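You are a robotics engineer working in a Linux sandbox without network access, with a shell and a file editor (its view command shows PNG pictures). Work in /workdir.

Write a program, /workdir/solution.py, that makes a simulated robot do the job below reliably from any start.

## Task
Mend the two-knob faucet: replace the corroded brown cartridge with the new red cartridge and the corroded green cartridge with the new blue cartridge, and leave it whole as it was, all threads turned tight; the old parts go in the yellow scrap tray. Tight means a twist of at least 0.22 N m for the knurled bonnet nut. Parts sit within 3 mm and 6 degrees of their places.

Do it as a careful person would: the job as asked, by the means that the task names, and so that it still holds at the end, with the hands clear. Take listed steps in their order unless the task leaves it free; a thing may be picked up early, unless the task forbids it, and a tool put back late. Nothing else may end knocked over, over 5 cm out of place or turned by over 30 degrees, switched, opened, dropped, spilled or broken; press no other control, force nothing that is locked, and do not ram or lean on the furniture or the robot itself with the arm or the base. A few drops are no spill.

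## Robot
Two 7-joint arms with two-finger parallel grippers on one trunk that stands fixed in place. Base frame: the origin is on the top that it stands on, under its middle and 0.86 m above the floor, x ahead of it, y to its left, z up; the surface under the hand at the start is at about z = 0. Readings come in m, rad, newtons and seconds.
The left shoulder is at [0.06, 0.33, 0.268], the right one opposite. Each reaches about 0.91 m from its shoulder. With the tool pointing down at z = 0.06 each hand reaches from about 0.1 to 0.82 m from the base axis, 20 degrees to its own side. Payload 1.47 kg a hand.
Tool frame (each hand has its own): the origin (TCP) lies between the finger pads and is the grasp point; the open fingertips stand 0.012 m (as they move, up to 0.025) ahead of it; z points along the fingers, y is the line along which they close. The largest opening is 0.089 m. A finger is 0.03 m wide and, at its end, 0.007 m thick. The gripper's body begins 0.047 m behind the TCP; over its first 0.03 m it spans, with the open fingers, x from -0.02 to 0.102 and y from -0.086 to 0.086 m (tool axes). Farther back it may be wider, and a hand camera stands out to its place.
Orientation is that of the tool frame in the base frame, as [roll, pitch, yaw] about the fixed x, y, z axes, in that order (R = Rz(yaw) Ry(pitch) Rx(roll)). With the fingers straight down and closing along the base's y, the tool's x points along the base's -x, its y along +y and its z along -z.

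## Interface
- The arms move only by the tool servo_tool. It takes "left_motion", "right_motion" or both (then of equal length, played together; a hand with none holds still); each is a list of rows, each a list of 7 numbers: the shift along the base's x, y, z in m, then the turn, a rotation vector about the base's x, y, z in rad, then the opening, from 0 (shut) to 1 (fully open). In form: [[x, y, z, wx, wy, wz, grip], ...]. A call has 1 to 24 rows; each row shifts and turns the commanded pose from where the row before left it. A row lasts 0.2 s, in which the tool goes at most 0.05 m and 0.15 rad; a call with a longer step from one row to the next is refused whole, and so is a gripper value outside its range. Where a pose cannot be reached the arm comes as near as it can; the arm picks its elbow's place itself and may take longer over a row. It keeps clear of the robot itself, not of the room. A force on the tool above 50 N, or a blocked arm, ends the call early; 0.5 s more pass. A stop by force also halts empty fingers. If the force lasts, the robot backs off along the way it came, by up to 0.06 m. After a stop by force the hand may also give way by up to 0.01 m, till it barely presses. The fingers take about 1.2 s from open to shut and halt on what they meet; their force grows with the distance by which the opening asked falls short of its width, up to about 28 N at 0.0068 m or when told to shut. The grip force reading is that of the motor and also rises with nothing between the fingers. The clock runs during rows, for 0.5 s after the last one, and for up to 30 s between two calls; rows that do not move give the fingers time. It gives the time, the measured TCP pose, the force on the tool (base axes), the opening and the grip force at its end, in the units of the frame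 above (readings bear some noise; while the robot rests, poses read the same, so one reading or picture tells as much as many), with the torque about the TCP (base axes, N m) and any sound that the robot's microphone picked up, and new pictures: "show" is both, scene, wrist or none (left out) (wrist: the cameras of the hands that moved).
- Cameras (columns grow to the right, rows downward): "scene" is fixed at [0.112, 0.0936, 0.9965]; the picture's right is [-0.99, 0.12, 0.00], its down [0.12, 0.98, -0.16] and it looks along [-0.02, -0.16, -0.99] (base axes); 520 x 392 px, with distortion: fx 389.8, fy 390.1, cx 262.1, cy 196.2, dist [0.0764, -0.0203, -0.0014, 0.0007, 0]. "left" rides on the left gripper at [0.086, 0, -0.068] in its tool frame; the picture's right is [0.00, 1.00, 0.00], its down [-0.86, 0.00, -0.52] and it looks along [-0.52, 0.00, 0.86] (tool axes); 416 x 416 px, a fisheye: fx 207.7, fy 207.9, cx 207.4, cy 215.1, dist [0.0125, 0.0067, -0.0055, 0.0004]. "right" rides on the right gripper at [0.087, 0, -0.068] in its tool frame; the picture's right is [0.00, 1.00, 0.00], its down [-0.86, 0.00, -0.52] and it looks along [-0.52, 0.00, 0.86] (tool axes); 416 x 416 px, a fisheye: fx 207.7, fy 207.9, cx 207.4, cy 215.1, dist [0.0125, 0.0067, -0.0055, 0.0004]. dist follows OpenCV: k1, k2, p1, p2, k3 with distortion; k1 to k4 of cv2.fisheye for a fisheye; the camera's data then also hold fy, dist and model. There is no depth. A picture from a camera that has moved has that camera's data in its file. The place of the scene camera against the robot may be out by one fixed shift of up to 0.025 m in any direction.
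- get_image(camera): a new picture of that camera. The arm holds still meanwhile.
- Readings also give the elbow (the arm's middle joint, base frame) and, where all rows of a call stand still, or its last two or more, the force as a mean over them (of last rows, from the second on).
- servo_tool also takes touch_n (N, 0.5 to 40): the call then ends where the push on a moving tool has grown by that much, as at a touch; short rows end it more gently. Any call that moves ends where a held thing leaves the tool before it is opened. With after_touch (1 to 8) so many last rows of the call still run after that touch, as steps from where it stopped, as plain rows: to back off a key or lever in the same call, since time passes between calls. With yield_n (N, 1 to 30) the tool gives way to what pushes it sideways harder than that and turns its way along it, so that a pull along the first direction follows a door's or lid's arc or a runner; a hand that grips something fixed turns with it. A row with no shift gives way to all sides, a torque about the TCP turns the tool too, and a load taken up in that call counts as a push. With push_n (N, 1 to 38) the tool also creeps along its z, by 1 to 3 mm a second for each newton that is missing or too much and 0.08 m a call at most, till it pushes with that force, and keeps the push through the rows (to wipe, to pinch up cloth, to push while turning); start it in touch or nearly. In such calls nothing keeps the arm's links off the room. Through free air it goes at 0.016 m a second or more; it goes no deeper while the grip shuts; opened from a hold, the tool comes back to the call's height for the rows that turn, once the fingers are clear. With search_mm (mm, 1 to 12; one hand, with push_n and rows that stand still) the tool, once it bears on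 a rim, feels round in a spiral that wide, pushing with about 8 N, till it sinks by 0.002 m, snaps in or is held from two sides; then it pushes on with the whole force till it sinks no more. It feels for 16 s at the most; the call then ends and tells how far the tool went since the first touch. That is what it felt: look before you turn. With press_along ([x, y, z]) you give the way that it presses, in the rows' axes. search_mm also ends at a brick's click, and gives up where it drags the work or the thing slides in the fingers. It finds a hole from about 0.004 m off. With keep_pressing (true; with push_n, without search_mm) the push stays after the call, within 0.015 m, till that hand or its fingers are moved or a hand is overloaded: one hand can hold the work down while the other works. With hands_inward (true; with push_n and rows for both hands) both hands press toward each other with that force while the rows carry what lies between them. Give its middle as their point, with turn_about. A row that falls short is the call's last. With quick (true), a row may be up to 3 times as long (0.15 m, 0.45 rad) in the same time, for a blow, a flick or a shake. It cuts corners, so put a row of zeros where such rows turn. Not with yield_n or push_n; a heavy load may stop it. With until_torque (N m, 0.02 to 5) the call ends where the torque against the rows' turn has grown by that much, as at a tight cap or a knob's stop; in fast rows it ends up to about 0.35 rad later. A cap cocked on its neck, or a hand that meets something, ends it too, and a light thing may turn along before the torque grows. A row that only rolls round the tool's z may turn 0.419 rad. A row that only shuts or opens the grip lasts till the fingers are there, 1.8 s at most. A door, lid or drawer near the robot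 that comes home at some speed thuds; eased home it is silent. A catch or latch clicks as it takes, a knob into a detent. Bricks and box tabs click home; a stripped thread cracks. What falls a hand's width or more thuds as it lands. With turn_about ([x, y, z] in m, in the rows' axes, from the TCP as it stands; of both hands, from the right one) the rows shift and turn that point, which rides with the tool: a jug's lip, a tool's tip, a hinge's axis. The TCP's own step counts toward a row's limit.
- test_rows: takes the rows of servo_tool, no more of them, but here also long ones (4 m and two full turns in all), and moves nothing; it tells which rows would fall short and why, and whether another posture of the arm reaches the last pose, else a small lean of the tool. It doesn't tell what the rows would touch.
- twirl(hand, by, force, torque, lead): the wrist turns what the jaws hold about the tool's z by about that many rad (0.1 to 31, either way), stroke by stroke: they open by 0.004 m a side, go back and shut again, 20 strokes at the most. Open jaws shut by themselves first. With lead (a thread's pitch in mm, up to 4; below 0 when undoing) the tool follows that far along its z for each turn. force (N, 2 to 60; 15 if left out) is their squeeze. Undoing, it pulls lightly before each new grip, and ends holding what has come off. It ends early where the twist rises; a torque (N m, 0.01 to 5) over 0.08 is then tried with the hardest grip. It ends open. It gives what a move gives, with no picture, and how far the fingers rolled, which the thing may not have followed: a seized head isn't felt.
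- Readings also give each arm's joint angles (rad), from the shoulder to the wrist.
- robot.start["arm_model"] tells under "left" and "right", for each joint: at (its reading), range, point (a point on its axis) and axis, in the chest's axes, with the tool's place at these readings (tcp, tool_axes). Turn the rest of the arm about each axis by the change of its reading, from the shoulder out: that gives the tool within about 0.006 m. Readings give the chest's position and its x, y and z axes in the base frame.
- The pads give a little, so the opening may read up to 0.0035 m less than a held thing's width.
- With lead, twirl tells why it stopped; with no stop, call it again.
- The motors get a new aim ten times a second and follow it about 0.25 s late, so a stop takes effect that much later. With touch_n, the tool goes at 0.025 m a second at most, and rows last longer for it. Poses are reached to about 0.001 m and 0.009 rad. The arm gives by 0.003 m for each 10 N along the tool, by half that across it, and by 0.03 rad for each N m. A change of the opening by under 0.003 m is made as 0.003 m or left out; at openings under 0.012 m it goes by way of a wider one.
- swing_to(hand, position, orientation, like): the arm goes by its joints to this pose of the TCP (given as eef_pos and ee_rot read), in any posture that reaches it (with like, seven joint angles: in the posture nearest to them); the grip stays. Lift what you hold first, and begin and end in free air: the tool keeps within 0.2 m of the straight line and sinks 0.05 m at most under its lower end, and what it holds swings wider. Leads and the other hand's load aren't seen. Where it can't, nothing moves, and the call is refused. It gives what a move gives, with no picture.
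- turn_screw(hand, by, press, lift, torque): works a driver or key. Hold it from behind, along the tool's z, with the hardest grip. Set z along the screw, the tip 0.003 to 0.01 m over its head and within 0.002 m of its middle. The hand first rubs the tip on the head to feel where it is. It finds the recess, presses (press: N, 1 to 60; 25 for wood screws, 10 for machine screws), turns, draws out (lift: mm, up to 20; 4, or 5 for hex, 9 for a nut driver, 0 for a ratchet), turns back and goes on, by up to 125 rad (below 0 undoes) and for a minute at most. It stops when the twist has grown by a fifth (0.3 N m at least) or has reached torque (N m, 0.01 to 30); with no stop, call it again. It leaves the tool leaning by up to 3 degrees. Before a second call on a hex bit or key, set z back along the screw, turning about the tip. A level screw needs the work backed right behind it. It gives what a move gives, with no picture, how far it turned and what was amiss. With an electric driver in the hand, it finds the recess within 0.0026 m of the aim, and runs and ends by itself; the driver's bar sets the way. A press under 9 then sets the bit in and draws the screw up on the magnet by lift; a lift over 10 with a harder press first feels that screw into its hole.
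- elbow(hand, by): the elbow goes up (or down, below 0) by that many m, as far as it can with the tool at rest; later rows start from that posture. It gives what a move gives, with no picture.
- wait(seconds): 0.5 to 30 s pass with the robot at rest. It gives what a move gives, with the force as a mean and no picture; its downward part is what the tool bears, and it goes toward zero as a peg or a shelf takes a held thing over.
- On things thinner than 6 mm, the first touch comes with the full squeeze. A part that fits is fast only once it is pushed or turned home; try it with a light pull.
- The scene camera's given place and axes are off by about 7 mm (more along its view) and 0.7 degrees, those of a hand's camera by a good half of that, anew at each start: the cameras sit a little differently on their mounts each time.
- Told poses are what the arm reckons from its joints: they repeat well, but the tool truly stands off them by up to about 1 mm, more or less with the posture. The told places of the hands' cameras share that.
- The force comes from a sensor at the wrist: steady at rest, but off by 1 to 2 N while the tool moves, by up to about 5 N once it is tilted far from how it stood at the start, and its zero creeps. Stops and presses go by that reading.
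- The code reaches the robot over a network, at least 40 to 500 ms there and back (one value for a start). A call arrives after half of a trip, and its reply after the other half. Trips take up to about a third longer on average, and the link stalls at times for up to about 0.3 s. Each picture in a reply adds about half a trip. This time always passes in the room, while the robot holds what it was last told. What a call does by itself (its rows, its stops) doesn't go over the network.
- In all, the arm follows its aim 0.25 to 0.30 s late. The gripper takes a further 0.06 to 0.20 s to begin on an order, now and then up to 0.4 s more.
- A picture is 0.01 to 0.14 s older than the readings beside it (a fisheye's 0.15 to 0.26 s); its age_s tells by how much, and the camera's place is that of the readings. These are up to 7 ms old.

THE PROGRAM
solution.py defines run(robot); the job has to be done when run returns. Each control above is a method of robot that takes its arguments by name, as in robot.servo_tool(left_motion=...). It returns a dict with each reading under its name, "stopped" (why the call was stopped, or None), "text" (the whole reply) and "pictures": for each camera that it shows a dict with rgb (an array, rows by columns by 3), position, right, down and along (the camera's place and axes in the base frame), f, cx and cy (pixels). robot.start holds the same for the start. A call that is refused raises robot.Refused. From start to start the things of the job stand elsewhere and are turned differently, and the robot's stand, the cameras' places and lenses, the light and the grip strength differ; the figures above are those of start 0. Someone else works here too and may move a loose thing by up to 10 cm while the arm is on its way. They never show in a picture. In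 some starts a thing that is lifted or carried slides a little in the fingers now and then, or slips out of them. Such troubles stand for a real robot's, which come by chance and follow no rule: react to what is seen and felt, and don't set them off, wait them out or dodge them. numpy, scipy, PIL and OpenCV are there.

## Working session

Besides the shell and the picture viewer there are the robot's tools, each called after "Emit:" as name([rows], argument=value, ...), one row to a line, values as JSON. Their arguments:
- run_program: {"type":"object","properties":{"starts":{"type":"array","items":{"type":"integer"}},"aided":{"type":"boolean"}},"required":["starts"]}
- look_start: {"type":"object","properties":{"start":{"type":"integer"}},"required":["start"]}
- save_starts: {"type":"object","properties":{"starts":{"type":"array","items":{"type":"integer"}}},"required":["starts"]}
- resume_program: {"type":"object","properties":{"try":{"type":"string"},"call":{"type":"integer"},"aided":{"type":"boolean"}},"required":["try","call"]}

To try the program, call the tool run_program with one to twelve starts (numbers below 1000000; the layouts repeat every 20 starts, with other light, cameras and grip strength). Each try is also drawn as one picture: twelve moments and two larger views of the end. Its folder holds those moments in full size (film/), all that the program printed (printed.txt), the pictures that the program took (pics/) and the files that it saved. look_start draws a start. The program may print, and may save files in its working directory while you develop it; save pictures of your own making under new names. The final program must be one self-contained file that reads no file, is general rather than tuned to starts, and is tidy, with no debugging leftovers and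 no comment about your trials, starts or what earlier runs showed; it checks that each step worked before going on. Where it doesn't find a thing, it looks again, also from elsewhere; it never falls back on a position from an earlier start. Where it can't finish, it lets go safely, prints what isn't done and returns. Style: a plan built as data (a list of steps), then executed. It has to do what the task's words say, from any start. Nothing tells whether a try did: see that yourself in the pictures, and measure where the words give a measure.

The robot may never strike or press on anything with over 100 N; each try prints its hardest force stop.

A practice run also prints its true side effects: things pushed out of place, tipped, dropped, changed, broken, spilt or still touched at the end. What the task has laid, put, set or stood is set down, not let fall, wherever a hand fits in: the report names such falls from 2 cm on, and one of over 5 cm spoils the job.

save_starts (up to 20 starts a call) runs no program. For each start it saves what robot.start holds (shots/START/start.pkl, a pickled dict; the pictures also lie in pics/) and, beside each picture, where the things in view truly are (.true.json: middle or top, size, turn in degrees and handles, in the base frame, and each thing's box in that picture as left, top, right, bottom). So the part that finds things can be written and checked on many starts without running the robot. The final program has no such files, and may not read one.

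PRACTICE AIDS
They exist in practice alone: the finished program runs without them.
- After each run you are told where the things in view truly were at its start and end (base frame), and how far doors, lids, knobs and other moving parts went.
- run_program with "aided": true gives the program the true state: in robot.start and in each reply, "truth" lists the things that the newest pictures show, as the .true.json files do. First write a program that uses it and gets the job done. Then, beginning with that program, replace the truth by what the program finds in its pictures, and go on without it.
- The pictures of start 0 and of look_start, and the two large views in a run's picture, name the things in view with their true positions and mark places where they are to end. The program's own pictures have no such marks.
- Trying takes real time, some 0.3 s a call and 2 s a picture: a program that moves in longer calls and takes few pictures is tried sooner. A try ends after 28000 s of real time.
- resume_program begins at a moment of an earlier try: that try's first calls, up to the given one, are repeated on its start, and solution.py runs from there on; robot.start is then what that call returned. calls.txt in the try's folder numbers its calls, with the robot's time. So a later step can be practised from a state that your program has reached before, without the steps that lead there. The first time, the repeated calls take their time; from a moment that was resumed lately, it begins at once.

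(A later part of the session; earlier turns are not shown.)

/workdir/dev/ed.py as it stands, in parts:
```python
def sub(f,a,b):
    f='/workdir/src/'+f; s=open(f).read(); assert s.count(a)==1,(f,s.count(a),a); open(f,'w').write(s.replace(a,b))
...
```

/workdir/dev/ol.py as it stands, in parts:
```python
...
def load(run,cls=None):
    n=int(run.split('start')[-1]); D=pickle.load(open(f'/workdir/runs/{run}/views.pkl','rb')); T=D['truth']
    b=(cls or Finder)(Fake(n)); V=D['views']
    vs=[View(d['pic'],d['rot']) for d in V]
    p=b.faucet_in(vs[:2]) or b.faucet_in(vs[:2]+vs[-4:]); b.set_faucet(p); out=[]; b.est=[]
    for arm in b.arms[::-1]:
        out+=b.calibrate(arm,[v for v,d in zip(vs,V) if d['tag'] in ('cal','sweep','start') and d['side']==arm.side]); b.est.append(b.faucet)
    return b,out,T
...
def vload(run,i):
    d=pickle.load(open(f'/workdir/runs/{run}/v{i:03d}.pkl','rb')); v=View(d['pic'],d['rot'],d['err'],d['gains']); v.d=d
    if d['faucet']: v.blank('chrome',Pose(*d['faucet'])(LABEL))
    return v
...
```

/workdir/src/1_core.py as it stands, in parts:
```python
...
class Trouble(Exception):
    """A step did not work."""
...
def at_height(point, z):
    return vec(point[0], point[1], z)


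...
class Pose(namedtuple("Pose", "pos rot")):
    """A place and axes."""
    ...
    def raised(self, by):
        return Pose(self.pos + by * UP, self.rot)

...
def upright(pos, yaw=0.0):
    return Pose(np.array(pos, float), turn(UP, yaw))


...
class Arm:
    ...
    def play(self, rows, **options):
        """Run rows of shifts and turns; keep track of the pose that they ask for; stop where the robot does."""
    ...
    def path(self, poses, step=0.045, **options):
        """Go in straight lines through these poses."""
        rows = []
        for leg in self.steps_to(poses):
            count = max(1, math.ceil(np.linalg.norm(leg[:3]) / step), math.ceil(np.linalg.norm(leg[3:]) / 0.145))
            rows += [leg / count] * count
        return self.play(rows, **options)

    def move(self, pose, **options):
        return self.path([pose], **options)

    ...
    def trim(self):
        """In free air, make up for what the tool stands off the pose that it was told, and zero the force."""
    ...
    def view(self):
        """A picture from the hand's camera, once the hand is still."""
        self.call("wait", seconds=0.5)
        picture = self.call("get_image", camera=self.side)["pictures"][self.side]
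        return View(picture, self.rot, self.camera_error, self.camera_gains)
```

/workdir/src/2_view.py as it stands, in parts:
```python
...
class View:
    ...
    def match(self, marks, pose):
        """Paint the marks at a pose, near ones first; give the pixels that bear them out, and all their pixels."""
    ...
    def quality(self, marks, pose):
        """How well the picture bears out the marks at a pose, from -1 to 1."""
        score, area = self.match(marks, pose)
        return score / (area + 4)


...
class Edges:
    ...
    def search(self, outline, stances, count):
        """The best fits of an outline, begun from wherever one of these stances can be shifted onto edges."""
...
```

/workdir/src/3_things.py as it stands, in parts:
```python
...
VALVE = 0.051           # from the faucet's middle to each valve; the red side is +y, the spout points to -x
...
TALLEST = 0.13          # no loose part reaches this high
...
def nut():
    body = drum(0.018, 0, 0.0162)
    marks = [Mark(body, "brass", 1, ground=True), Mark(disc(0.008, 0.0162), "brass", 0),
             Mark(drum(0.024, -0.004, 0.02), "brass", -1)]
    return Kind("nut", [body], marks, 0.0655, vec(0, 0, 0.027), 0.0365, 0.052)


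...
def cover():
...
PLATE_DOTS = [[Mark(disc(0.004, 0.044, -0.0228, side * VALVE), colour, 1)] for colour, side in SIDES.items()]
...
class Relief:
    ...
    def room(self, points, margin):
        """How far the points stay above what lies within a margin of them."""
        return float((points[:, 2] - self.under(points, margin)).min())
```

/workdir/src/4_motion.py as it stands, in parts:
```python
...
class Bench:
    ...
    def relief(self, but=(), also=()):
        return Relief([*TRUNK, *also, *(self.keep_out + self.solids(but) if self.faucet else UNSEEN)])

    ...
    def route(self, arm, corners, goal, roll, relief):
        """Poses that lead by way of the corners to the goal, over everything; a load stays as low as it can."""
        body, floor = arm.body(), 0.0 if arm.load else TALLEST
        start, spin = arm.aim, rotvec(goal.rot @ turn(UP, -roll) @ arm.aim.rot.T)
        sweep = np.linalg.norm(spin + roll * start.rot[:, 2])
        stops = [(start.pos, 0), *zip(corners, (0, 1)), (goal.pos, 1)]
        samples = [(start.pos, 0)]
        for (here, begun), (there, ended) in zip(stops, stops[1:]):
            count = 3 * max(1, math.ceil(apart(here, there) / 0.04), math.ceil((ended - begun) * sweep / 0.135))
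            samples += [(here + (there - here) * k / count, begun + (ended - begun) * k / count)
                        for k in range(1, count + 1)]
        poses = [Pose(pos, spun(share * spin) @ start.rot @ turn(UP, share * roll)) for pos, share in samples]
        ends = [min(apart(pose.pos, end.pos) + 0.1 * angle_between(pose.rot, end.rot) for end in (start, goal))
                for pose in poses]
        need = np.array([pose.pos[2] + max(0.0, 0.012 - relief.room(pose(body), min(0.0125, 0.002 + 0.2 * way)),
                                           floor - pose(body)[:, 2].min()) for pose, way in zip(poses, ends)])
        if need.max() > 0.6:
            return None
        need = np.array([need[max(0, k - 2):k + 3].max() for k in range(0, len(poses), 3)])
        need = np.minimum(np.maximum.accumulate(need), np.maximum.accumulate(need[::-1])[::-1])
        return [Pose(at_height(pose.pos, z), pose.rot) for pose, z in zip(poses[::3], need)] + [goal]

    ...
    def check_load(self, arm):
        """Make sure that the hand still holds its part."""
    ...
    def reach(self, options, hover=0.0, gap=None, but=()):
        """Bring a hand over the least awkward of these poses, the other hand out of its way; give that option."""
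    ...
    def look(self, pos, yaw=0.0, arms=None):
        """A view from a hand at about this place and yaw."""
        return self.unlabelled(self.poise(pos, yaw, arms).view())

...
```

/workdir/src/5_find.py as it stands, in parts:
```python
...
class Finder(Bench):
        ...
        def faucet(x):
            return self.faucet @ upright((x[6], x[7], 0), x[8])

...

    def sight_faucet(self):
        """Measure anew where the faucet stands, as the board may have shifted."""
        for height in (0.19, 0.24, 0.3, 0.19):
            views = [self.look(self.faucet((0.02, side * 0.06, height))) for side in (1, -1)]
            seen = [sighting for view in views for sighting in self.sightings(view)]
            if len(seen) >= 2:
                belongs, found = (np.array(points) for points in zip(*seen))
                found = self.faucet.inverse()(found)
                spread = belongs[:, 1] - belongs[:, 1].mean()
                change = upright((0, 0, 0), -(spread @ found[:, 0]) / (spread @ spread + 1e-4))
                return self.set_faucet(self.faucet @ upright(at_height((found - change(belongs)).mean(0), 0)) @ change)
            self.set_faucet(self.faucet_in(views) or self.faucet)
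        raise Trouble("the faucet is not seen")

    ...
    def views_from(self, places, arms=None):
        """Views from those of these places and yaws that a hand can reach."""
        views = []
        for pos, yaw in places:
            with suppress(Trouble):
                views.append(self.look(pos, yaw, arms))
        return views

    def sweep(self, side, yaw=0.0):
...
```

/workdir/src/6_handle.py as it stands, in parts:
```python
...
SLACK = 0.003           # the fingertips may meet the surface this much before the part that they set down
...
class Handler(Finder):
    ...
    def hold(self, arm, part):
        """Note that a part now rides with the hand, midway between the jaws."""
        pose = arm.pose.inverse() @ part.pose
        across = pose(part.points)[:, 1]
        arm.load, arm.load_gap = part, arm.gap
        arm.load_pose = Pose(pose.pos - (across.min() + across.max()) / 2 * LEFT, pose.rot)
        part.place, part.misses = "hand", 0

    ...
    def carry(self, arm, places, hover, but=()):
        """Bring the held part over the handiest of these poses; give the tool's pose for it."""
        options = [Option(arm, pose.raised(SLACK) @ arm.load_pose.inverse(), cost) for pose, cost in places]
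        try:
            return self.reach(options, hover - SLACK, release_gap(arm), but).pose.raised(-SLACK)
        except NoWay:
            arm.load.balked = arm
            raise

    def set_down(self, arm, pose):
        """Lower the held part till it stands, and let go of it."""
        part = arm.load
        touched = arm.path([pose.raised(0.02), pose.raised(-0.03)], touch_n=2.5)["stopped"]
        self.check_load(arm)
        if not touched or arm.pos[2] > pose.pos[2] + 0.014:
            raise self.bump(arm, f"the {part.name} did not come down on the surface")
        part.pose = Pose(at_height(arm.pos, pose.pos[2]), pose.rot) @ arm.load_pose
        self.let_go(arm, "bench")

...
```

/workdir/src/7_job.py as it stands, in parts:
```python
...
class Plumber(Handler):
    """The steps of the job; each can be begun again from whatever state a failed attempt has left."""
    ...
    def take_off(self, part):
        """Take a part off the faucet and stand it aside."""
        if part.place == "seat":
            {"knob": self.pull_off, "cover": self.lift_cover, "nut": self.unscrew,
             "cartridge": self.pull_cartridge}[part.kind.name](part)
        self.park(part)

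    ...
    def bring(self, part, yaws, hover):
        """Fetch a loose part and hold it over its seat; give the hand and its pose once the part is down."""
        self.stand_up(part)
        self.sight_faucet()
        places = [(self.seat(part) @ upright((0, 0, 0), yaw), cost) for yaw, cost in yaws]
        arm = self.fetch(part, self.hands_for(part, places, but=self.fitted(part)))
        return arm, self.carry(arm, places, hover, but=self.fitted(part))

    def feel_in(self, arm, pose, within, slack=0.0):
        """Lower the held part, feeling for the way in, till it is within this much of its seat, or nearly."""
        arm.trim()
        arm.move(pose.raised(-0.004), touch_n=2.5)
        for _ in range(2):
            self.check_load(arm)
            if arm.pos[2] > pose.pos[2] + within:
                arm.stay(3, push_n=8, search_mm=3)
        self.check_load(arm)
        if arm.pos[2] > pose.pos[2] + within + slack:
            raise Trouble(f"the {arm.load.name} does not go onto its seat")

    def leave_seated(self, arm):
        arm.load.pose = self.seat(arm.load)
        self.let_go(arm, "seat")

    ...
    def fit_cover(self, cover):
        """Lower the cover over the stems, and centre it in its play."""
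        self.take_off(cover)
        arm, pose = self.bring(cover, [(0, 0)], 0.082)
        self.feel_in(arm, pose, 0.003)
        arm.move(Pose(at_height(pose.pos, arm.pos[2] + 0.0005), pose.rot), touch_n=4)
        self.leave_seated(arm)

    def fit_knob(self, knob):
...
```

```bash
cd /workdir; sed -n 130,344p src/1_core.py; cat /tmp/c.py; cat dev/ol.py; cat dev/layer.py
```

```text
    def __init__(self, model, chest):
        self.at = np.array(model["at"])
        self.low, self.high = np.array(model["range"]).T
        self.points = np.array(model["point"]) + chest
        self.axes = np.array([unit(a) for a in model["axis"]])
        self.tcp = np.array(model["tcp"]) + chest
        self.rot = Rotation.from_matrix(np.array(model["tool_axes"]).T).as_matrix()

    def forward(self, q):
        """The tool's pose, and each joint's point and axis."""
        rot, shift = np.eye(3), np.zeros(3)
        points, axes = np.empty((7, 3)), np.empty((7, 3))
        for i in range(7):
            points[i], axes[i] = rot @ self.points[i] + shift, rot @ self.axes[i]
            step = turn(axes[i], q[i] - self.at[i])
            rot, shift = step @ rot, step @ (shift - points[i]) + points[i]
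        return Pose(rot @ self.tcp + shift, rot @ self.rot), points, axes

    def solve(self, pose, q, rounds):
        """Joint angles near q that give this pose, or None."""
        for _ in range(rounds):
            now, points, axes = self.forward(q)
            error = np.concatenate([pose.pos - now.pos, 0.25 * rotvec(pose.rot @ now.rot.T)])
            size = np.linalg.norm(error)
            if size < 1e-3:
                return q
            jac = np.vstack([np.cross(axes, now.pos - points).T, 0.25 * axes.T])
            step = jac.T @ np.linalg.solve(jac @ jac.T + 2e-4 * np.eye(6), error * min(1.0, 0.12 / size))
            q = np.clip(q + step, self.low + 0.04, self.high - 0.04)
        return None

    def margin(self, q):
        """How far the joints are from their stops."""
        return float(np.min(np.minimum(q - self.low, self.high - q)))

    def posture(self, pose):
        """The plain elbow-up posture for a pose, or None."""
        wrist = pose((0, 0, -0.25)) - self.points[0]
        q = vec(math.atan2(wrist[1], wrist[0]) * self.axes[0][2], -0.3, 0, 2.1, 0, 1.3, 0)
        now, _, axes = self.forward(q)
        twist = Rotation.from_matrix(pose.rot @ now.rot.T).as_quat()
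        q[6] = (2 * math.atan2(twist[:3] @ axes[6], twist[3]) + math.pi) % math.tau - math.pi
        return self.solve(pose, np.clip(q, self.low + 0.05, self.high - 0.05), rounds=30)


# ---------------------------------------------------------------- the arms

def tip_reach(gap):
    """How far the fingertips stand ahead of the TCP at this opening."""
    return math.sqrt(0.055 ** 2 - (gap / 2 - 0.009) ** 2) - 0.030


HOUSING = np.vstack([block((-0.02, 0.02), (-0.04, 0.04), (-0.047, -0.047)),
                     block((-0.0375, 0.0375), (-0.05, 0.05), (-0.18, -0.062)),
                     block((-0.055, 0.055), (-0.055, 0.055), (-0.31, -0.18), pitch=0.03),
                     block((0.05, 0.102), (-0.016, 0.016), (-0.1, -0.05))])


def hand_points(gap):
    """Points that fill the hand at this opening, in the tool's axes."""
    widths = ((0.0, 0.007), (0.015, 0.008), (0.03, 0.014), (0.045, 0.028), (0.06, 0.042))
    fingers = [block((-0.015, 0.015), (side * gap / 2, side * (gap / 2 + width)), [tip_reach(gap) - back] * 2)
               for side in (-1, 1) for back, width in widths]
    return np.vstack([HOUSING, *fingers])


class Arm:
    """One arm: its readings, the pose that it was last told, and its moves."""

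    def __init__(self, robot, readings, side):
        self.robot, self.readings, self.side = robot, readings, side
        self.sign = 1 if side == "left" else -1
        self.chain = Chain(readings["arm_model"][side], np.array(readings["chest position"]))
        self.sag = 0.0          # how much lower the fingertips truly are than the readings say
        self.tare = np.zeros(3)
        self.dead_ends = []     # places that the hand did not get through to
        self.aim, self.asked_gap = self.pose, min(self.gap, FULL_GAP)
        self.camera_error, self.camera_gains = np.zeros(6), np.ones(3)
        self.load = self.load_pose = self.load_gap = None
        self.resting = False

    pos = property(lambda self: self.readings[self.side + "_eef_pos"] - self.sag * UP)
    rot = property(lambda self: Rotation.from_euler("xyz", self.readings[self.side + "_ee_rot"]).as_matrix())
    pose = property(lambda self: Pose(self.pos, self.rot))
    force = property(lambda self: self.readings[self.side + "_wrist_force"] - self.tare)
    torque = property(lambda self: np.array(self.readings[self.side + "_ft_torque"]))
    gap = property(lambda self: self.readings[self.side + "_finger_gap"])
    joints = property(lambda self: np.array(self.readings[self.side + "_joint angles"]))

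    def call(self, control, **arguments):
        reply = getattr(self.robot, control)(**arguments)
        self.readings.update(reply)
        return reply

    def play(self, rows, **options):
        """Run rows of shifts and turns; keep track of the pose that they ask for; stop where the robot does."""
        self.resting = False
        for first in range(0, len(rows), 24):
            part = [[*map(float, row), self.asked_gap / FULL_GAP] for row in rows[first:first + 24]]
            reply = self.call("servo_tool", **{self.side + "_motion": part}, **options)
            ended = reply["stopped"] or "out of reach" in reply["text"]
            for row in np.array(part):
                self.aim = Pose(self.aim.pos + row[:3], spun(row[3:6]) @ self.aim.rot)
            astray = np.linalg.norm(self.pos - self.aim.pos) > 0.006 and np.linalg.norm(self.force) < 3
            if ended or astray or "yield_n" in options or "push_n" in options:
                self.aim = self.pose
            if ended:
                break
        return reply

    def steps_to(self, poses):
        """The shifts and turns that lead from the pose last told through these."""
        return [np.concatenate([goal.pos - last.pos, rotvec(goal.rot @ last.rot.T)])
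                for last, goal in zip([self.aim, *poses], poses)]

    def path(self, poses, step=0.045, **options):
        """Go in straight lines through these poses."""
        rows = []
        for leg in self.steps_to(poses):
            count = max(1, math.ceil(np.linalg.norm(leg[:3]) / step), math.ceil(np.linalg.norm(leg[3:]) / 0.145))
            rows += [leg / count] * count
        return self.play(rows, **options)

    def move(self, pose, **options):
        return self.path([pose], **options)

    def swing(self, posture):
        """Go by the joints to a posture, in legs so short that each is taken the direct way."""
        self.resting, legs = False, 1 + int(np.abs(posture - self.joints)[:6].max())
        for joints in np.linspace(self.joints, posture, legs + 1)[1:]:
            pose = self.chain.forward(joints)[0]
            reply = self.call("swing_to", hand=self.side, position=pose.pos.tolist(), like=joints.tolist(),
                              orientation=Rotation.from_matrix(pose.rot).as_euler("xyz").tolist())
            self.aim = self.pose
            if reply["stopped"]:
                break
        return reply

    def rise(self, by, **options):
        return self.move(self.aim.raised(by), **options)

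    def trim(self):
        """In free air, make up for what the tool stands off the pose that it was told, and zero the force."""
        aim = self.aim
        for _ in range(2):
            off = np.concatenate([aim.pos - self.pos, rotvec(aim.rot @ self.rot.T)])
            if np.linalg.norm(off[:3]) > 0.0005 or np.linalg.norm(off[3:]) > 0.008:
                self.play([0.8 * off])
        self.aim, self.tare = aim, self.tare + self.force

    def roll(self, angle, rise=0.0, **options):
        """Turn about the vertical with the fingers pointing down."""
        count = max(1, math.ceil(abs(angle) / 0.4))
        return self.play([vec(0, 0, rise, 0, 0, angle) / count] * count, **options)

    def wind_back(self, way):
        """Roll the wrist to where a stroke in this direction has the most room."""
        self.roll(-2.7 * way - self.sign * self.joints[6])

    def stay(self, rows, **options):
        return self.play(np.zeros((rows, 6)), **options)

    def jaws(self, gap, **options):
        self.asked_gap = gap
        return self.stay(1, **options)

    def prepare_jaws(self, gap):
        """Narrow the opening at once, or widen it during the next move."""
        self.asked_gap = gap
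        if gap < self.gap - 0.003:
            self.stay(1)

    def slide(self, by, most, axis=None):
        """Go up or down till there or till the force reaches a limit, and ease off; give what the robot told.

        The arm turns a load along the tool into one across it, which would cock a part in its bore.
        So it goes in short steps, and at each it both gives way to the sides and steers back towards the axis.
        """
        goal, axis, told = self.pos[2] + by, self.pos if axis is None else axis, ""
        for _ in range(60):
            resistance = -np.sign(by) * self.force[2]
            if resistance > most or (goal - self.pos[2]) * by <= 0:
                break
            across = self.force / STIFFNESS + 0.6 * (axis - self.pos)
            step = math.copysign(0.0025 if resistance < 25 else 0.0012, by)
            told += self.play([vec(*across[:2], step, 0, 0, 0)])["text"]
        if np.linalg.norm(self.force) > 3:
            self.move(self.pose, step=0.004)
        return told

    def bear_down(self, force):
        """Go on down from a touch till the hand presses with this force, and stay so."""
        for _ in range(8):
            if self.force[2] < force:
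                self.rise(-0.0015)

    def body(self):
        """Points that fill the hand and its load, in the tool's axes."""
        hand = hand_points(max(self.gap, self.asked_gap))
        return np.vstack([hand, self.load_pose(self.load.points)]) if self.load else hand

    def can_pass(self, poses):
        """Ask the robot whether these poses are in reach, one after the other."""
        rows = [[*map(float, leg), self.asked_gap / FULL_GAP] for leg in self.steps_to(poses)]
        try:
            return "fall short" not in self.robot.test_rows(**{self.side + "_motion": rows})["text"]
        except self.robot.Refused:
            return False

    def view(self):
        """A picture from the hand's camera, once the hand is still."""
        self.call("wait", seconds=0.5)
        picture = self.call("get_image", camera=self.side)["pictures"][self.side]
        return View(picture, self.rot, self.camera_error, self.camera_gains)
exec(open('/workdir/dev/ol.py').read())
HELD=[]
for f in sorted(glob.glob('/workdir/runs/*/log.txt')):
    for l in open(f):
        m=re.search(r'view (\d+) HELD cover',l)
        if m and os.path.exists(f[:-7]+'v%03d.pkl'%int(m.group(1))): HELD.append((f.split('/')[-2],int(m.group(1))))
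st=pickle.load(open('/workdir/runs/061_start145/state16.pkl','rb'))['arms'][1]
def probe(n):
    r=pickle.load(open('/workdir/runs/062_start145/p%d.pkl'%n,'rb')); r['left_eef_pos'],r['left_ee_rot']=[([0.2745, 0.0205, 0.2178],[-3.139, 0.011, 3.127]),([0.2742, 0.02, 0.2022],[-3.141, 0.011, 3.127]),([0.2654, 0.0253, 0.1226],[3.135, -0.127, -3.119])][n]; rot=Rotation.from_euler('xyz',r['left_ee_rot']).as_matrix()
    v=View(r['pictures']['left'],rot,st['camera_error'],st['camera_gains']); v.d={'pos':np.array(r['left_eef_pos'])-st['sag']*UP,'rot':rot,'truth':r['truth']}; return v
def true_pose(v):
    t=truths(v,'cover')[0]; R=turn(UP,math.radians(t['yaw']+90))@turn(LEFT,math.radians(t['tilt'])*(t['tilt']>5))
    return Pose(np.array(t['centre'])-R@(-0.034,0,0.052),R)
import pickle,time,json,glob,os,sys
for f in sorted(glob.glob('/workdir/src/[1-7]_*.py')): exec(compile(open(f).read(),f,'exec'))
np.set_printoptions(precision=4,suppress=True,linewidth=200,legacy='1.25')
class Fake:
    Refused=RuntimeError
    def __init__(s,n): s.start=pickle.load(open(f'/workdir/shots/{n%20}/start.pkl','rb'))
def load(run,cls=None):
    n=int(run.split('start')[-1]); D=pickle.load(open(f'/workdir/runs/{run}/views.pkl','rb')); T=D['truth']
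    b=(cls or Finder)(Fake(n)); V=D['views']
    vs=[View(d['pic'],d['rot']) for d in V]
    p=b.faucet_in(vs[:2]) or b.faucet_in(vs[:2]+vs[-4:]); b.set_faucet(p); out=[]; b.est=[]
    for arm in b.arms[::-1]:
        out+=b.calibrate(arm,[v for v,d in zip(vs,V) if d['tag'] in ('cal','sweep','start') and d['side']==arm.side]); b.est.append(b.faucet)
    return b,out,T
RUNS=['015_start0','015_start4']+[os.path.basename(r) for r in sorted(glob.glob('/workdir/runs/016_*'))]

def overlay(view,marks,pose,half=30,z=5,line=True):
    c=np.round(view.project(pose(marks[0].points.mean(0)))).astype(int); M=np.array([[z,0,-(c[0]-half)*z+0.],[0,z,-(c[1]-half)*z]])
    im=cv2.warpAffine(np.clip(view.picture['rgb']*view.gains,0,255).astype(np.uint8),M,(2*half*z,)*2,flags=cv2.INTER_CUBIC)[:,:,::-1].copy()
    for m in marks:
        if m.weight>=0 and line: cv2.polylines(im,[cv2.convexHull(np.round(view.project(pose(m.points))*z+M[:,2]).astype(np.int32))],True,(0,255,0),1)
    cv2.putText(im,'%.2f'%view.quality(marks,pose),(2,12),0,0.45,(255,255,0),1)
    return im
def sheet(ims,cols):
    while len(ims)%cols: ims.append(np.zeros_like(ims[0]))
    cv2.imwrite('/workdir/dev/m.png',np.vstack([np.hstack(ims[i:i+cols]) for i in range(0,len(ims),cols)]))
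_ALL=None
def quick(run,cls=None):
    global _ALL
    if _ALL is None: _ALL=pickle.load(open('/workdir/dev/all.pkl','rb'))
    D=_ALL[run]; b=(cls or Finder)(Fake(int(run.split('start')[-1]))); b.set_faucet(Pose(*D['faucet']))
    for a,(e,g) in zip(b.arms,D['err']): a.camera_error,a.camera_gains=e,g
    return b,[View(p,t,*D['err'][s]) for (p,t),s in zip(D['views'],D['sides'])],D['T']
def state(run,index,joints=None):
    st=pickle.load(open(f'/workdir/runs/{run}/state{index:02d}.pkl','rb')); f=Fake(int(run.split('start')[-1])); f.start['arm_model']=st['model']
    b=Plumber(f); b.faucet,b.keep_out=Pose(*st['faucet']),st['keep_out']
    for n,(place,pose) in st['parts'].items(): b.parts[n].place,b.parts[n].pose=place,pose and Pose(*pose)
    for a,d in zip(b.arms,st['arms']):
        a.__dict__.update(d); a.aim=Pose(*a.aim); q=a.chain.posture(a.aim)
        if q is not None: b.readings[a.side+'_joint angles']=q
    return b
def vload(run,i):
    d=pickle.load(open(f'/workdir/runs/{run}/v{i:03d}.pkl','rb')); v=View(d['pic'],d['rot'],d['err'],d['gains']); v.d=d
    if d['faucet']: v.blank('chrome',Pose(*d['faucet'])(LABEL))
    return v
def without(b,run):
    W=[]
    for pic,tool,g,o,ax in pickle.load(open(f'/workdir/runs/{run}/state01.pkl','rb'))['without']:
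        W.append(View(pic,tool,gains=g)); W[-1].origin,W[-1].axes=o,ax; W[-1].blank('chrome',Pose(*pickle.load(open(f'/workdir/runs/{run}/state01.pkl','rb'))['faucet'])(LABEL))
    for p in b.parts.values():
        if 'red c' not in p.name and 'blue c' not in p.name and p.name!='tray': p.views_without=W
TN = {'cover': 'chrome spout cover', 'tray': 'yellow scrap tray', 'red knob': 'red faucet knob', 'blue knob': 'blue faucet knob',
      'red nut': 'knurled bonnet nut', 'blue nut': 'knurled bonnet nut', 'red cartridge': 'new red cartridge', 'blue cartridge': 'new blue cartridge',
      'brown cartridge': 'corroded brown cartridge', 'green cartridge': 'corroded green cartridge'}
import re
def steps(run):
    out=[]
    for l in open(f'/workdir/runs/{run}/log.txt'):
        if l.startswith('====='): out.append((eval(l[6:l.index(' calls')]),[]))
        m=re.match(r'\s*view (\d+)',l)
        if m: out[-1][1].append(int(m.group(1)))
    return out
def crop(view,point,half=30,z=4,text=''):
    c=view.project(np.array(point,float)); M=np.array([[z,0,-(c[0]-half)*z],[0,z,-(c[1]-half)*z]])
    im=cv2.warpAffine(np.clip(view.picture['rgb']*view.gains,0,255).astype(np.uint8),M,(2*half*z,)*2,flags=cv2.INTER_CUBIC)[:,:,::-1].copy()
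    cv2.putText(im,text,(2,12),0,0.45,(255,255,0),1); return im
def truths(v,name): return [t for t in v.d['truth'] or [] if t['name']==TN[name]]


# ================================================================ practice layer
import pickle, time, traceback, functools, os, sys
np.set_printoptions(precision=4, suppress=True, linewidth=250, legacy='1.25')
LOG = open('log.txt', 'a', buffering=1)
def log(*a): print(*a, file=LOG)
DEPTH = [0]; NCALL = [0]; NVIEW = [0]; TRUTH = {}; B = [None]
TN = {'cover': 'chrome spout cover', 'tray': 'yellow scrap tray', 'red knob': 'red faucet knob', 'blue knob': 'blue faucet knob',
      'red nut': 'knurled bonnet nut', 'blue nut': 'knurled bonnet nut', 'red cartridge': 'new red cartridge', 'blue cartridge': 'new blue cartridge',
      'brown cartridge': 'corroded brown cartridge', 'green cartridge': 'corroded green cartridge'}
MID = {'cover': (-0.034, 0, 0.052), 'tray': (0, 0, 0.011), 'knob': (0, 0, 0.016), 'nut': (0, 0, 0.0085), 'cartridge': (0, 0, 0.03)}
def ind(): return '  ' * DEPTH[0]
def true_of(part, near):
    c = [t for t in B[0].readings.get('truth') or [] if t['name'] == TN[part.name]]
    return min(c, key=lambda t: np.linalg.norm(vec(*t['centre']) - near)) if c else None
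def err(part, pose):
    if pose is None: return 'no pose'
    m = pose(MID[part.kind.name]); t = true_of(part, m)
    s = '%s tilt %.0f' % (np.round(m, 3), math.degrees(pose.tilt))
    return s + (' ERR %s ttilt %s tyaw %s' % (np.round((m - t['centre']) * 1000, 1), t.get('tilt'), t.get('yaw')) if t else '')
class Spy:
    def __init__(self, robot): self.r = robot; self.start = robot.start; self.Refused = robot.Refused
    def __getattr__(self, name):
        def f(**k):
            try: reply = getattr(self.r, name)(**k)
            except self.r.Refused as e:
                log(ind(), 'REFUSED', name, e); raise
            NCALL[0] += 1
            if name == 'test_rows':
                if 'fall short' in reply['text']: log(ind(), '  test:', reply['text'][:200].replace('\n', ' '))
            elif name not in ('wait', 'get_image'):
                h = 'left' if 'left_motion' in k or k.get('hand') == 'left' else 'right'
                rows = np.array(k.get(h + '_motion', [[0] * 7]))
                extra = [x for x in reply['text'].split('\n') if not x.startswith(('left_', 'right_', 'chest', 'time', 'stopped', 'taken', 'stops so', 'hardest press', 'left joints', 'right joints'))]
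                st = (reply['stopped'] or '').replace('the force on the tool changed by as much as was asked', 'TOUCH').split('; the commanded')[0]
                if QUIET[0] is not None:
                    F = reply[h + '_wrist_force']; o = 'left' if h == 'right' else 'right'; G = reply[o + '_wrist_force']
                    QUIET[0].append('%.0f:%.0f/%.0f%s%s' % (reply[h + '_eef_pos'][2] * 1000, F[2], math.hypot(*F[:2]), '(%.0f)' % G[2] if reply[o + '_eef_pos'][2] < 0.16 else '', '!' + st[17:110] + str(extra)[:60] if st or extra else ''))
                else: log(ind(), '#%d' % NCALL[0], h[0], 't%.0f' % reply['time'], name if name != 'servo_tool' else '', len(rows), {a: b for a, b in k.items() if 'motion' not in a and a not in ('like', 'position', 'orientation', 'hand')} or '',
                    np.array(reply[h + '_eef_pos']), 'j' + ' '.join('%.1f' % j for j in reply[h + '_joint angles']) if name == 'swing_to' or len(rows) > 4 else 'j7 %.2f' % reply[h + '_joint angles'][6], 'OFF %.2f' % np.abs(np.array(k['like']) - reply[h + '_joint angles']).max() if name == 'swing_to' else '', 'F', reply[h + '_wrist_force'], 'Tz', reply[h + '_ft_torque'][2], 'g', reply[h + '_finger_gap'], st[:150], str(extra)[:200] if extra else '')
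            return reply
        return f
def trace(cls, name, after=None):
    inner = getattr(cls, name)
    @functools.wraps(inner)
    def outer(self, *a, **k):
        desc = ' '.join(x.name if isinstance(x, Part) else x.side if isinstance(x, Arm) else x if isinstance(x, str) else '' for x in a)
        log(ind() + '>', name, desc, 'cpu%.0f' % time.process_time()); DEPTH[0] += 1
        try: out = inner(self, *a, **k)
        except Trouble as e:
            log(ind(), 'TROUBLE', e); raise
        finally: DEPTH[0] -= 1
        if after: log(ind() + '<', name, after(self, out, *a))
        return out
    setattr(cls, name, outer)
def ferr(b, *_):
    t = [t for t in b.readings.get('truth') or [] if t['name'] == 'faucet body']
    return '%s yaw %.3f' % (b.faucet.pos, rotvec(b.faucet.rot)[2]) + (' ERR %s tyaw %s' % (np.round((b.faucet.pos - t[0]['centre'])[:2] * 1000, 1), t[0]['yaw']) if t else '')
LAST = [None]
_view = Arm.view
def view(self):
    v = _view(self); NVIEW[0] += 1; LAST[0] = v
    pickle.dump({'pic': v.picture, 'rot': v.tool, 'pos': self.pos, 'side': self.side, 'err': self.camera_error, 'gains': self.camera_gains, 'gap': self.gap,
                 'truth': self.readings.get('truth'), 'faucet': B[0].faucet and tuple(B[0].faucet),
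                 'parts': {n: (p.place, p.pose and tuple(p.pose)) for n, p in B[0].parts.items()}}, open('v%03d.pkl' % NVIEW[0], 'wb'))
    log(ind(), 'view', NVIEW[0], ('HELD ' + self.load.name + ' ' + err(self.load, self.pose @ self.load_pose)) if self.load else '')
    return v
Arm.view = view
for n in ('survey', 'stand_up', 'take_off', 'scrap', 'insert', 'screw_on', 'fit_cover', 'fit_knob', 'withdraw', 'draw', 'pull_off', 'take_up', 'pick', 'park', 'set_down', 'take_hold', 'hold_board',
          'lower_around', 'bring', 'feel_in', 'regrip', 'back_off', 'rest'):
    if n != 'rest': trace(Plumber, n)
for n in ('tighten', 'is_fast'): trace(Plumber, n, lambda b, out, *a: out)
trace(Plumber, 'press', lambda b, out, *a: (round(out[0], 4), 'snap' in out[1]))
trace(Plumber, 'sight_faucet', ferr)
trace(Plumber, 'gauge', lambda b, out, *a: [round(x.sag, 4) for x in b.arms])
trace(Plumber, 'calibrate', lambda b, out, arm, views: '%s cam %s gains %s' % (ferr(b), np.round(arm.camera_error * 1000, 1), np.round(arm.camera_gains, 2)))
trace(Plumber, 'locate', lambda b, out, part: err(part, part.pose))
trace(Plumber, 'ranked', lambda b, out, part, views: [('%.2f' % b.rating(part, views, p), err(part, p)) for p in out])
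trace(Plumber, 'confirm', lambda b, out, arm, part: (out, 'q %.2f' % LAST[0].quality(part.kind.marks, part.pose), err(part, part.pose)))
_travel = Bench.travel
def travel(self, arm, goal, then=()):
    n = NCALL[0]; ok = _travel(self, arm, goal, then)
    if not ok and NCALL[0] > n: log(ind(), 'noway', arm.side, goal.pos, 'wrist', goal((0, 0, -0.25)), 'x', np.round(goal.rot[:, 0], 1))
    return ok
Bench.travel = travel
_glide = Bench.glide
def glide(self, arm, *a):
    if not arm.load: log(ind(), 'GLIDE', arm.side, arm.pos, '->', a[0].pos)
    return _glide(self, arm, *a)
Bench.glide = glide
_feel = Plumber.feel_in
def feel_in(self, arm, pose, within, **k):
    arm.view(); t = [t for t in self.readings.get('truth') or [] if t['name'] == 'faucet body']
    log(ind(), 'FAUCET', ferr(self)); return _feel(self, arm, pose, within, **k)
Plumber.feel_in = feel_in
_slide = Arm.slide
QUIET = [None]
def slide(self, by, most, axis=None):
    QUIET[0] = []; z = self.pos
    try: return _slide(self, by, most, axis)
    finally:
        q, QUIET[0] = QUIET[0], None
        log(ind(), '#%d' % NCALL[0], self.side[0], 'SLIDE', round(by, 4), most, z, '->', self.pos, 'g', self.gap, ' '.join(q))
Arm.slide = slide
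def save_state(b, index):
    pickle.dump({'index': index, 'calls': NCALL[0], 'faucet': b.faucet and tuple(b.faucet), 'keep_out': b.keep_out, 'model': b.readings['arm_model'],
                 'parts': {n: (p.place, p.pose and tuple(p.pose)) for n, p in b.parts.items()},
                 'without': [(v.picture, v.tool, v.gains, v.origin, v.axes) for v in b.parts['cover'].views_without] if index == 1 else None,
                 'arms': [dict(aim=tuple(a.aim), asked_gap=a.asked_gap, camera_error=a.camera_error, camera_gains=a.camera_gains, resting=a.resting, sag=a.sag) for a in b.arms]},
                open('state%02d.pkl' % index, 'wb'))
_attempt = attempt
def attempt(plumber, *step):
    B[0] = plumber
    if step in FULL_PLAN: save_state(plumber, FULL_PLAN.index(step))
    log('=====', step, 'calls', NCALL[0], 't', plumber.readings['time'], 'real', time.strftime('%H:%M:%S'))
    return _attempt(plumber, *step)
FULL_PLAN = list(PLAN)
_run = run
def run(robot):
    global PLAN
    spy = Spy(robot)
    if globals().get('RESUME'):
        st = pickle.load(open(RESUME, 'rb')); spy.start = dict(robot.start, arm_model=st['model']); NCALL[0] = st['calls']
        PLAN = PLAN[st['index'] + globals().get('SHIFT', 0):]; init = Plumber.__init__
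        def again(b, r):
            init(b, r); b.faucet, b.keep_out = Pose(*st['faucet']), st['keep_out']
            s1 = pickle.load(open(RESUME[:-6] + '01.pkl', 'rb')); W = []
            for pic, tool, g, o, ax in s1.get('without') or []:
                W.append(View(pic, tool, gains=g)); W[-1].origin, W[-1].axes = o, ax; b.unlabelled(W[-1])
            for p in b.parts.values():
                if p.place == 'seat': p.views_without = W
            for n, (place, pose) in st['parts'].items(): b.parts[n].place, b.parts[n].pose = place.replace('tray', 'bench') if place else None, pose and Pose(*pose)
            for a, d in zip(b.arms, st['arms']): a.__dict__.update(d); a.aim = Pose(*a.aim)
        Plumber.__init__ = again
    if globals().get('STEPS'): PLAN = STEPS
    if globals().get('UNTIL'): PLAN = [s for s in PLAN if FULL_PLAN.index(s) < UNTIL]
    try: _run(spy)
    except Exception:
        traceback.print_exc(); traceback.print_exc(file=LOG)
    log('END', time.strftime('%H:%M:%S'))
```

```bash
cd /workdir; cat > /tmp/e.py <<'E'
exec(open('/workdir/dev/ol.py').read())
N=nut(); on=[];off=[]
for f in sorted(glob.glob('/workdir/runs/*/log.txt')):
    run=f.split('/')[-2]; L=open(f).read().split('\n'); step=None; ins=False
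    for l in L:
        if l.startswith('====='): step=l
        if '> sight_faucet' in l: ins=True
        if '< sight_faucet' in l or 'TROUBLE' in l: ins=False
        m=re.match(r'\s*view (\d+)',l)
        if m and ins and step and ("'fit_cover'" in step or "'fit_knob', 'red" in step):
            try: v=vload(run,int(m.group(1)))
            except Exception as e: continue
            F=Pose(*v.d['faucet']); P=v.d['parts']
            if P['red knob'][0]=='seat' or P['red nut'][0]!='seat' or P['blue nut'][0]!='seat': continue
            q=[v.quality(N.marks,F@upright((0,s*VALVE,N.seat))) for s in (1,-1)]
            d=[v.quality(m_,F) for m_ in PLATE_DOTS]
            (on if P['cover'][0]=='seat' else off).append((run,int(m.group(1)),q,d))
for name,S in (('on',on),('off',off)):
    Q=np.array([s[2] for s in S]); D=np.array([s[3] for s in S])
    print(name,len(S),'nut mean',np.percentile(Q.mean(1),[0,2,10,50,90,98,100]),'max',np.percentile(Q.max(1),[0,2,50,98,100]),'dots',np.percentile(D.mean(1),[0,2,50,98,100]))
print(sorted(on,key=lambda s:-np.mean(s[2]))[:4]); print(sorted(off,key=lambda s:np.mean(s[2]))[:4])
E
python3 /tmp/e.py
```

```text
on 118 nut mean [-0.9713 -0.9534 -0.9093 -0.7692 -0.6684 -0.6345 -0.6235] max [-0.9465 -0.9169 -0.6487 -0.4021 -0.2981] dots [-0.9084 -0.9079 -0.8468 -0.467  -0.2277]
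off 136 nut mean [-0.1964 -0.1019 -0.0247  0.0965  0.1923  0.2333  0.2444] max [-0.0637 -0.0129  0.2487  0.4443  0.4514] dots [0.162  0.329  0.7375 0.8784 0.8904]
[('031_start43', 89, [-0.2980896429317523, -0.9489119890696651], [-0.7333804019654816, -0.8817487304990156]), ('045_start87', 93, [-0.7715868612189839, -0.48312765680673525], [-0.8946253900135626, -0.6659654854755754]), ('031_start43', 90, [-0.796023898764154, -0.4667082420485976], [-0.8927551072381426, -0.8433478528744089]), ('058_start129', 18, [-0.7298479215201585, -0.551369932856838], [-0.8915909200604766, -0.924212477632195])]
[('045_start96', 73, [-0.32905859478377214, -0.0637057614121203], [0.8762588591683698, 0.7190972365862219]), ('045_start82', 115, [0.1965091983453027, -0.5244049802422295], [0.8557574804419206, 0.6230199288873637]), ('045_start85', 75, [-0.23569028993889826, 0.02914714928253118], [0.9153874364419317, 0.8405658563677533]), ('053_start110', 82, [0.1852960511171204, -0.3878158767363661], [0.8523573035963254, 0.886248869863179])]
```

```bash
cd /workdir; cat > /tmp/f.py <<'E'
import glob,re
for f in sorted(glob.glob('/workdir/runs/0[4-6]*/log.txt')):
    step=None; ins=False; out=[]
    for l in open(f):
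        if l.startswith('====='): step=l
        if step and 'fit_cover' in step:
            if '> feel_in' in l: ins=True; out.append('|')
            if ins and ('touch_n\': 2.5' in l or 'search_mm' in l):
                z=float(re.search(r'\[\s*\S+\s+\S+\s+([\d.]+)\s*\]',l).group(1)); out.append(('S' if 'search' in l else 'T' if 'TOUCH' in l else 'N')+'%.1f'%((z-0.135)*1000))
            if "'touch_n': 4" in l or 'TROUBLE' in l: ins=False
    if out: print(f.split('/')[-2],' '.join(out))
E
python3 /tmp/f.py; grep -h "< gauge" runs/05[0-8]*/log.txt | tail -8
```

```text
040_start55 | T5.1 S0.1
040_start60 | T39.4 S-0.2
040_start61 | T-0.2
040_start65 | T6.1 S-0.8
040_start67 | T-0.2
040_start70 | T40.5 S0.0
040_start72 | T0.0
040_start79 | T-0.6
045_start80 | T0.0
045_start81 | T5.0 S-0.9
045_start82 | T1.1
045_start83 | T-0.2
045_start85 | T0.5
045_start86 | T4.8 S-1.9
045_start87 | T4.9 S-1.2
045_start89 | T0.0
045_start92 | T0.0
045_start96 | T-0.6
051_start100 | T0.1
051_start101 | T0.6
051_start102 | T0.2
051_start105 | T6.3 S0.4
051_start84 | T5.5 S-1.1
051_start88 | T9.4 S4.1
053_start110 | T1.5
053_start114 | T0.2
053_start116 | T-0.4
053_start117 | T-0.3
053_start118 | T-0.3
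053_start119 | T0.1
056_start102 | T-0.2
056_start114 | T0.5
056_start125 | T40.4 S0.9
056_start129 | T-0.7
057_start129 | T-0.2
058_start129 | T0.4 | T-0.5
061_start145 | T-0.2
< gauge [-0.0001, 0.0]
< gauge [-0.0001, -0.0002]
< gauge [0.0, 0.0]
< gauge [0.0, 0.0004]
< gauge [0.0001, 0.0]
< gauge [0.0001, -0.0001]
< gauge [0.0, 0.0]
< gauge [0.0, -0.0002]
```

```bash
cd /workdir; cat > /tmp/g.py <<'E'
exec(open('/workdir/dev/ed.py').read())
sub('1_core.py','''        self.load = self.load_pose = self.load_gap = None
''','''        self.load = self.load_pose = self.load_gap = None
        self.droop = 0.0        # how much lower than thought the load may hang after trouble
''')
sub('4_motion.py','''        """Poses that lead by way of the corners to the goal, over everything; a load stays as low as it can."""
        body, floor = arm.body(), 0.0 if arm.load else TALLEST
''','''        """Poses that lead by way of the corners to the goal, over everything.

        A load stays low, but with room to slide in the fingers.
        """
        body = arm.body()
        floor, clear = (0.0, 0.012 + 0.2 * arm.load.height + arm.droop) if arm.load else (TALLEST, 0.012)
''')
sub('4_motion.py','max(0.0, 0.012 - relief.room(','max(0.0, clear - relief.room(')
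sub('6_handle.py','''        arm.load, arm.load_gap = part, arm.gap
''','''        arm.load, arm.load_gap, arm.droop = part, arm.gap, 0.0
''')
sub('6_handle.py','self.reach(options, hover - SLACK,','self.reach(options, hover + arm.droop - SLACK,')
sub('6_handle.py','arm.path([pose.raised(0.02), pose.raised(-0.03)]','arm.path([pose.raised(0.02 + arm.droop), pose.raised(-0.03)]')
sub('6_handle.py','arm.pos[2] > pose.pos[2] + 0.014:','arm.pos[2] > pose.pos[2] + 0.014 + arm.droop:')
sub('6_handle.py','''            with suppress(Trouble):
                self.check_load(arm)
            if arm.pos[2] < 0.17:''','''            with suppress(Trouble):
                self.check_load(arm)
            arm.droop = 0.025
            if arm.pos[2] < 0.17:''')
sub('5_find.py','''    def sight_faucet(self):
        """Measure anew where the faucet stands, as the board may have shifted."""
        for height in (0.19, 0.24, 0.3, 0.19):
            views = [self.look(self.faucet((0.02, side * 0.06, height))) for side in (1, -1)]
''','''    def valve_views(self, height):
        return [self.look(self.faucet((0.02, side * 0.06, height))) for side in (1, -1)]

    def sight_faucet(self):
        """Measure anew where the faucet stands, as the board may have shifted."""
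        for height in (0.19, 0.24, 0.3, 0.19):
            views = self.valve_views(height)
''')
sub('7_job.py','if arm.pos[2] > pose.pos[2] + within + slack:','if abs(arm.pos[2] - pose.pos[2]) > within + slack:')
sub('7_job.py','''        """Lower the cover over the stems, and centre it in its play."""
        self.take_off(cover)
        arm, pose = self.bring(cover, [(0, 0)], 0.082)
        self.feel_in(arm, pose, 0.003)
        arm.move(Pose(at_height(pose.pos, arm.pos[2] + 0.0005), pose.rot), touch_n=4)
        self.leave_seated(arm)
''','''        """Lower the cover over the stems, centre it in its play, and see that it hides the nuts."""
        self.take_off(cover)
        arm, pose = self.bring(cover, [(0, 0)], 0.1)
        arm.trim()
        if arm.move(pose.raised(0.045), touch_n=2.5)["stopped"]:
            raise Trouble("the cover does not pass over the stems")
        self.feel_in(arm, pose, 0.003)
        arm.move(Pose(at_height(pose.pos, arm.pos[2] + 0.0005), pose.rot), touch_n=4)
        self.leave_seated(arm)
        nuts = self.parts["red nut"], self.parts["blue nut"]
        if np.mean([view.quality(nut.kind.marks, nut.pose) for view in self.valve_views(0.19) for nut in nuts]) > -0.4:
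            cover.place = None
            raise Trouble("the cover is not over the nuts")
''')
E
python3 /tmp/g.py; diff -r src /tmp/src_058 | grep -c '^[<>]'; sed -n 1,12p dev/build.sh; ls runs/060_start145/pics | tail -12; sed -n 1025,1050p runs/060_start145/calls.txt | cut -c1-150; tail -30 /tmp/probe* 2>/dev/null
```

```text
38
#!/bin/bash
# build.sh final | build.sh [python assignments...]
cd /workdir
if [ "$1" = final ]; then cat src/[1-7]_*.py > solution.py; else (cat src/[1-7]_*.py dev/layer.py; for a in "$@"; do echo "$a"; done) > solution.py; fi
python3 -m py_compile solution.py && python3 -m pyflakes solution.py 2>/dev/null; wc -l solution.py
966_left.json
966_left.png
973_left.json
973_left.png
978_left.json
978_left.png
983_left.json
983_left.png
994_right.json
994_right.png
999_right.json
999_right.png
1025 1477.3 s servo_tool
1026 1478.7 s servo_tool
1027 1480.9 s swing_to
1028 1482.9 s swing_to
1029 1483.1 s test_rows
1030 1484.5 s servo_tool
1031 1485.8 s wait
1032 1486.0 s get_image
1033 1487.3 s servo_tool
1034 1489.9 s servo_tool
1035 1490.9 s servo_tool
1036 1491.9 s servo_tool
1037 1493.5 s servo_tool
1038 1495.0 s servo_tool
1039 1495.3 s test_rows
1040 1497.5 s servo_tool
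1041 1498.5 s servo_tool
1042 1499.6 s servo_tool
1043 1501.3 s servo_tool
1044 1510.8 s servo_tool
1045 1512.2 s servo_tool
1046 1513.8 s servo_tool
1047 1515.2 s servo_tool
1048 1516.6 s swing_to
1049 1517.8 s swing_to
1050 1518.0 s test_rows
```

```bash
cd /workdir; cat > /tmp/hook.py <<'E'
_bring, _take_off, FIRST = Plumber.bring, Plumber.take_off, [True]
def take_off(self, part):
    if not FIRST[0]: return _take_off(self, part)
def bring(self, part, yaws, hover):
    if not FIRST[0]: return _bring(self, part, yaws, hover)
    FIRST[0] = False
    for a in self.arms: a.aim = a.pose
    arm = self.arms[1]; arm.asked_gap = 0; arm.resting = False; self.arms[0].resting = True
    part.pose = upright(arm.pos, self.faucet.yaw) @ upright(-part.kind.grip)
    self.hold(arm, part); arm.view()
    return arm, arm.pose.raised(-0.082)
Plumber.bring, Plumber.take_off = bring, take_off
_sd = Plumber.set_down
def set_down(self, arm, pose):
    arm.view(); return _sd(self, arm, pose)
Plumber.set_down = set_down
E
dev/build.sh "RESUME='/workdir/runs/061_start145/state16.pkl'" "$(cat /tmp/hook.py)"
```

```text
2077 solution.py
```

Emit:
resume_program(try="060_start145", call=1042, aided=true)

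```text
start 145: the program ran to its end; ended at 2409 s after 692 calls; force stops 0; side effects: none; picture: runs/063_start145/film.png
truly, at the start (base frame, m): new red cartridge middle [0.243, -0.296, 0.01], turned 8.0 degrees; new blue cartridge middle [0.22, -0.14, 0.042], turned -144.0 degrees; chrome spout cover middle [0.251, 0.02, 0.096], turned -90.0 degrees; red faucet knob middle [0.285, 0.071, 0.106], turned -90.0 degrees; blue faucet knob middle [0.285, -0.031, 0.106], turned -90.0 degrees; scrap top [0.161, 0.01, 0.016], turned 6.0 degrees; brush washer key middle [0.41, -0.12, 0.038], slid to -0.0 (shut 0.0, open 0.003); brush washer middle [0.463, -0.14, 0.073], turned -90.0 degrees; shaker cradle middle [0.455, 0.048, 0.049], turned to -0.0 degrees (shut 0.0, open 8.0); shaker start key middle [0.41, 0.065, 0.035], slid to -0.0 (shut 0.0, open 0.003); brush washer plug middle [0.676, 0.16, 0.192], turned -90.0 degrees; faucet body middle [0.285, 0.02, 0.045], turned -90.0 degrees; toothbrush dock plug middle [0.676, -0.24, 0.192], turned -90.0 degrees; battery charger plug middle [0.676, 0.22, 0.192], turned -90.0 degrees; rechargeable battery middle [0.486, 0.004, 0.058], turned 0.0 degrees; charger switch middle [0.465, 0.24, 0.027], turned to -0.0 degrees (shut 0.0, open 50.0)
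truly, at the end (base frame, m): new red cartridge middle [0.287, 0.073, 0.082], turned -45.0 degrees; new blue cartridge middle [0.286, -0.03, 0.082], turned -117.0 degrees; chrome spout cover middle [0.083, 0.193, 0.033], turned -108.0 degrees; knurled bonnet nut middle [0.286, 0.072, 0.075], turned 28.0 degrees; knurled bonnet nut middle [0.285, -0.03, 0.075], turned 72.0 degrees; red faucet knob middle [0.288, 0.191, 0.028], turned -90.0 degrees; blue faucet knob middle [0.307, -0.152, 0.028], turned -90.0 degrees; corroded brown cartridge middle [0.189, -0.006, 0.046], turned -90.0 degrees; corroded green cartridge middle [0.189, 0.034, 0.046], turned 1.0 degrees; scrap top [0.162, 0.011, 0.016], turned 6.0 degrees; filling jug middle [0.257, 0.679, 0.063], turned 100.0 degrees; flosser wand middle [0.421, -0.49, 0.126], turned -90.0 degrees; beaker middle [0.21, -0.47, 0.043], turned 0.0 degrees; wax warmer lid middle [0.5, 0.64, 0.12], turned to -0.0 degrees (shut 0.0, open 105.0); gel nail swatch middle [0.222, 0.48, 0.004], turned 0.0 degrees; wax warmer dial middle [0.408, 0.64, 0.034], turned to 0.0 degrees (shut 0.0, open 200.0)
truly, parts that move: brush washer key slides from 0 (shut) to 3 (open) mm: -0 at the start, -0 to -0 on the way, -0 at the end; shaker cradle turns from 0 (shut) to 8 (open) degrees: -0 at the start, -0 to -0 on the way, -0 at the end; shaker start key slides from 0 (shut) to 3 (open) mm: -0 at the start, -0 to -0 on the way, -0 at the end; charger switch turns from 0 (shut) to 50 (open) degrees: -0 at the start, -0 to -0 on the way, -0 at the end; flosser switch turns from 0 (shut) to 50 (open) degrees: -0 at the start, -0 to -0 on the way, -0 at the end; nail lamp timer key slides from 0 (shut) to 3 (open) mm: -0 at the start,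 -0 to -0 on the way, -0 at the end; wax warmer lid turns from 0 (shut) to 105 (open) degrees: -0 at the start, -0 to -0 on the way, -0 at the end; wax warmer dial turns from 0 (shut) to 200 (open) degrees: 0 at the start, 0 to 0 on the way, 0 at the end
fit_cover cover: the cover does not pass over the stems
fit_cover cover: the cover is not found
fit_cover cover: the cover is not found
fit_cover cover: the cover is not found
fit_cover cover: the cover is not found
fit_cover cover: the cover is not found
fit_cover cover: the cover is not found
Not done: fit_cover cover; fit_knob red knob; fit_knob blue knob; sight_faucet; check_scrap brown cartridge; check_scrap green cartridge; withdraw
```

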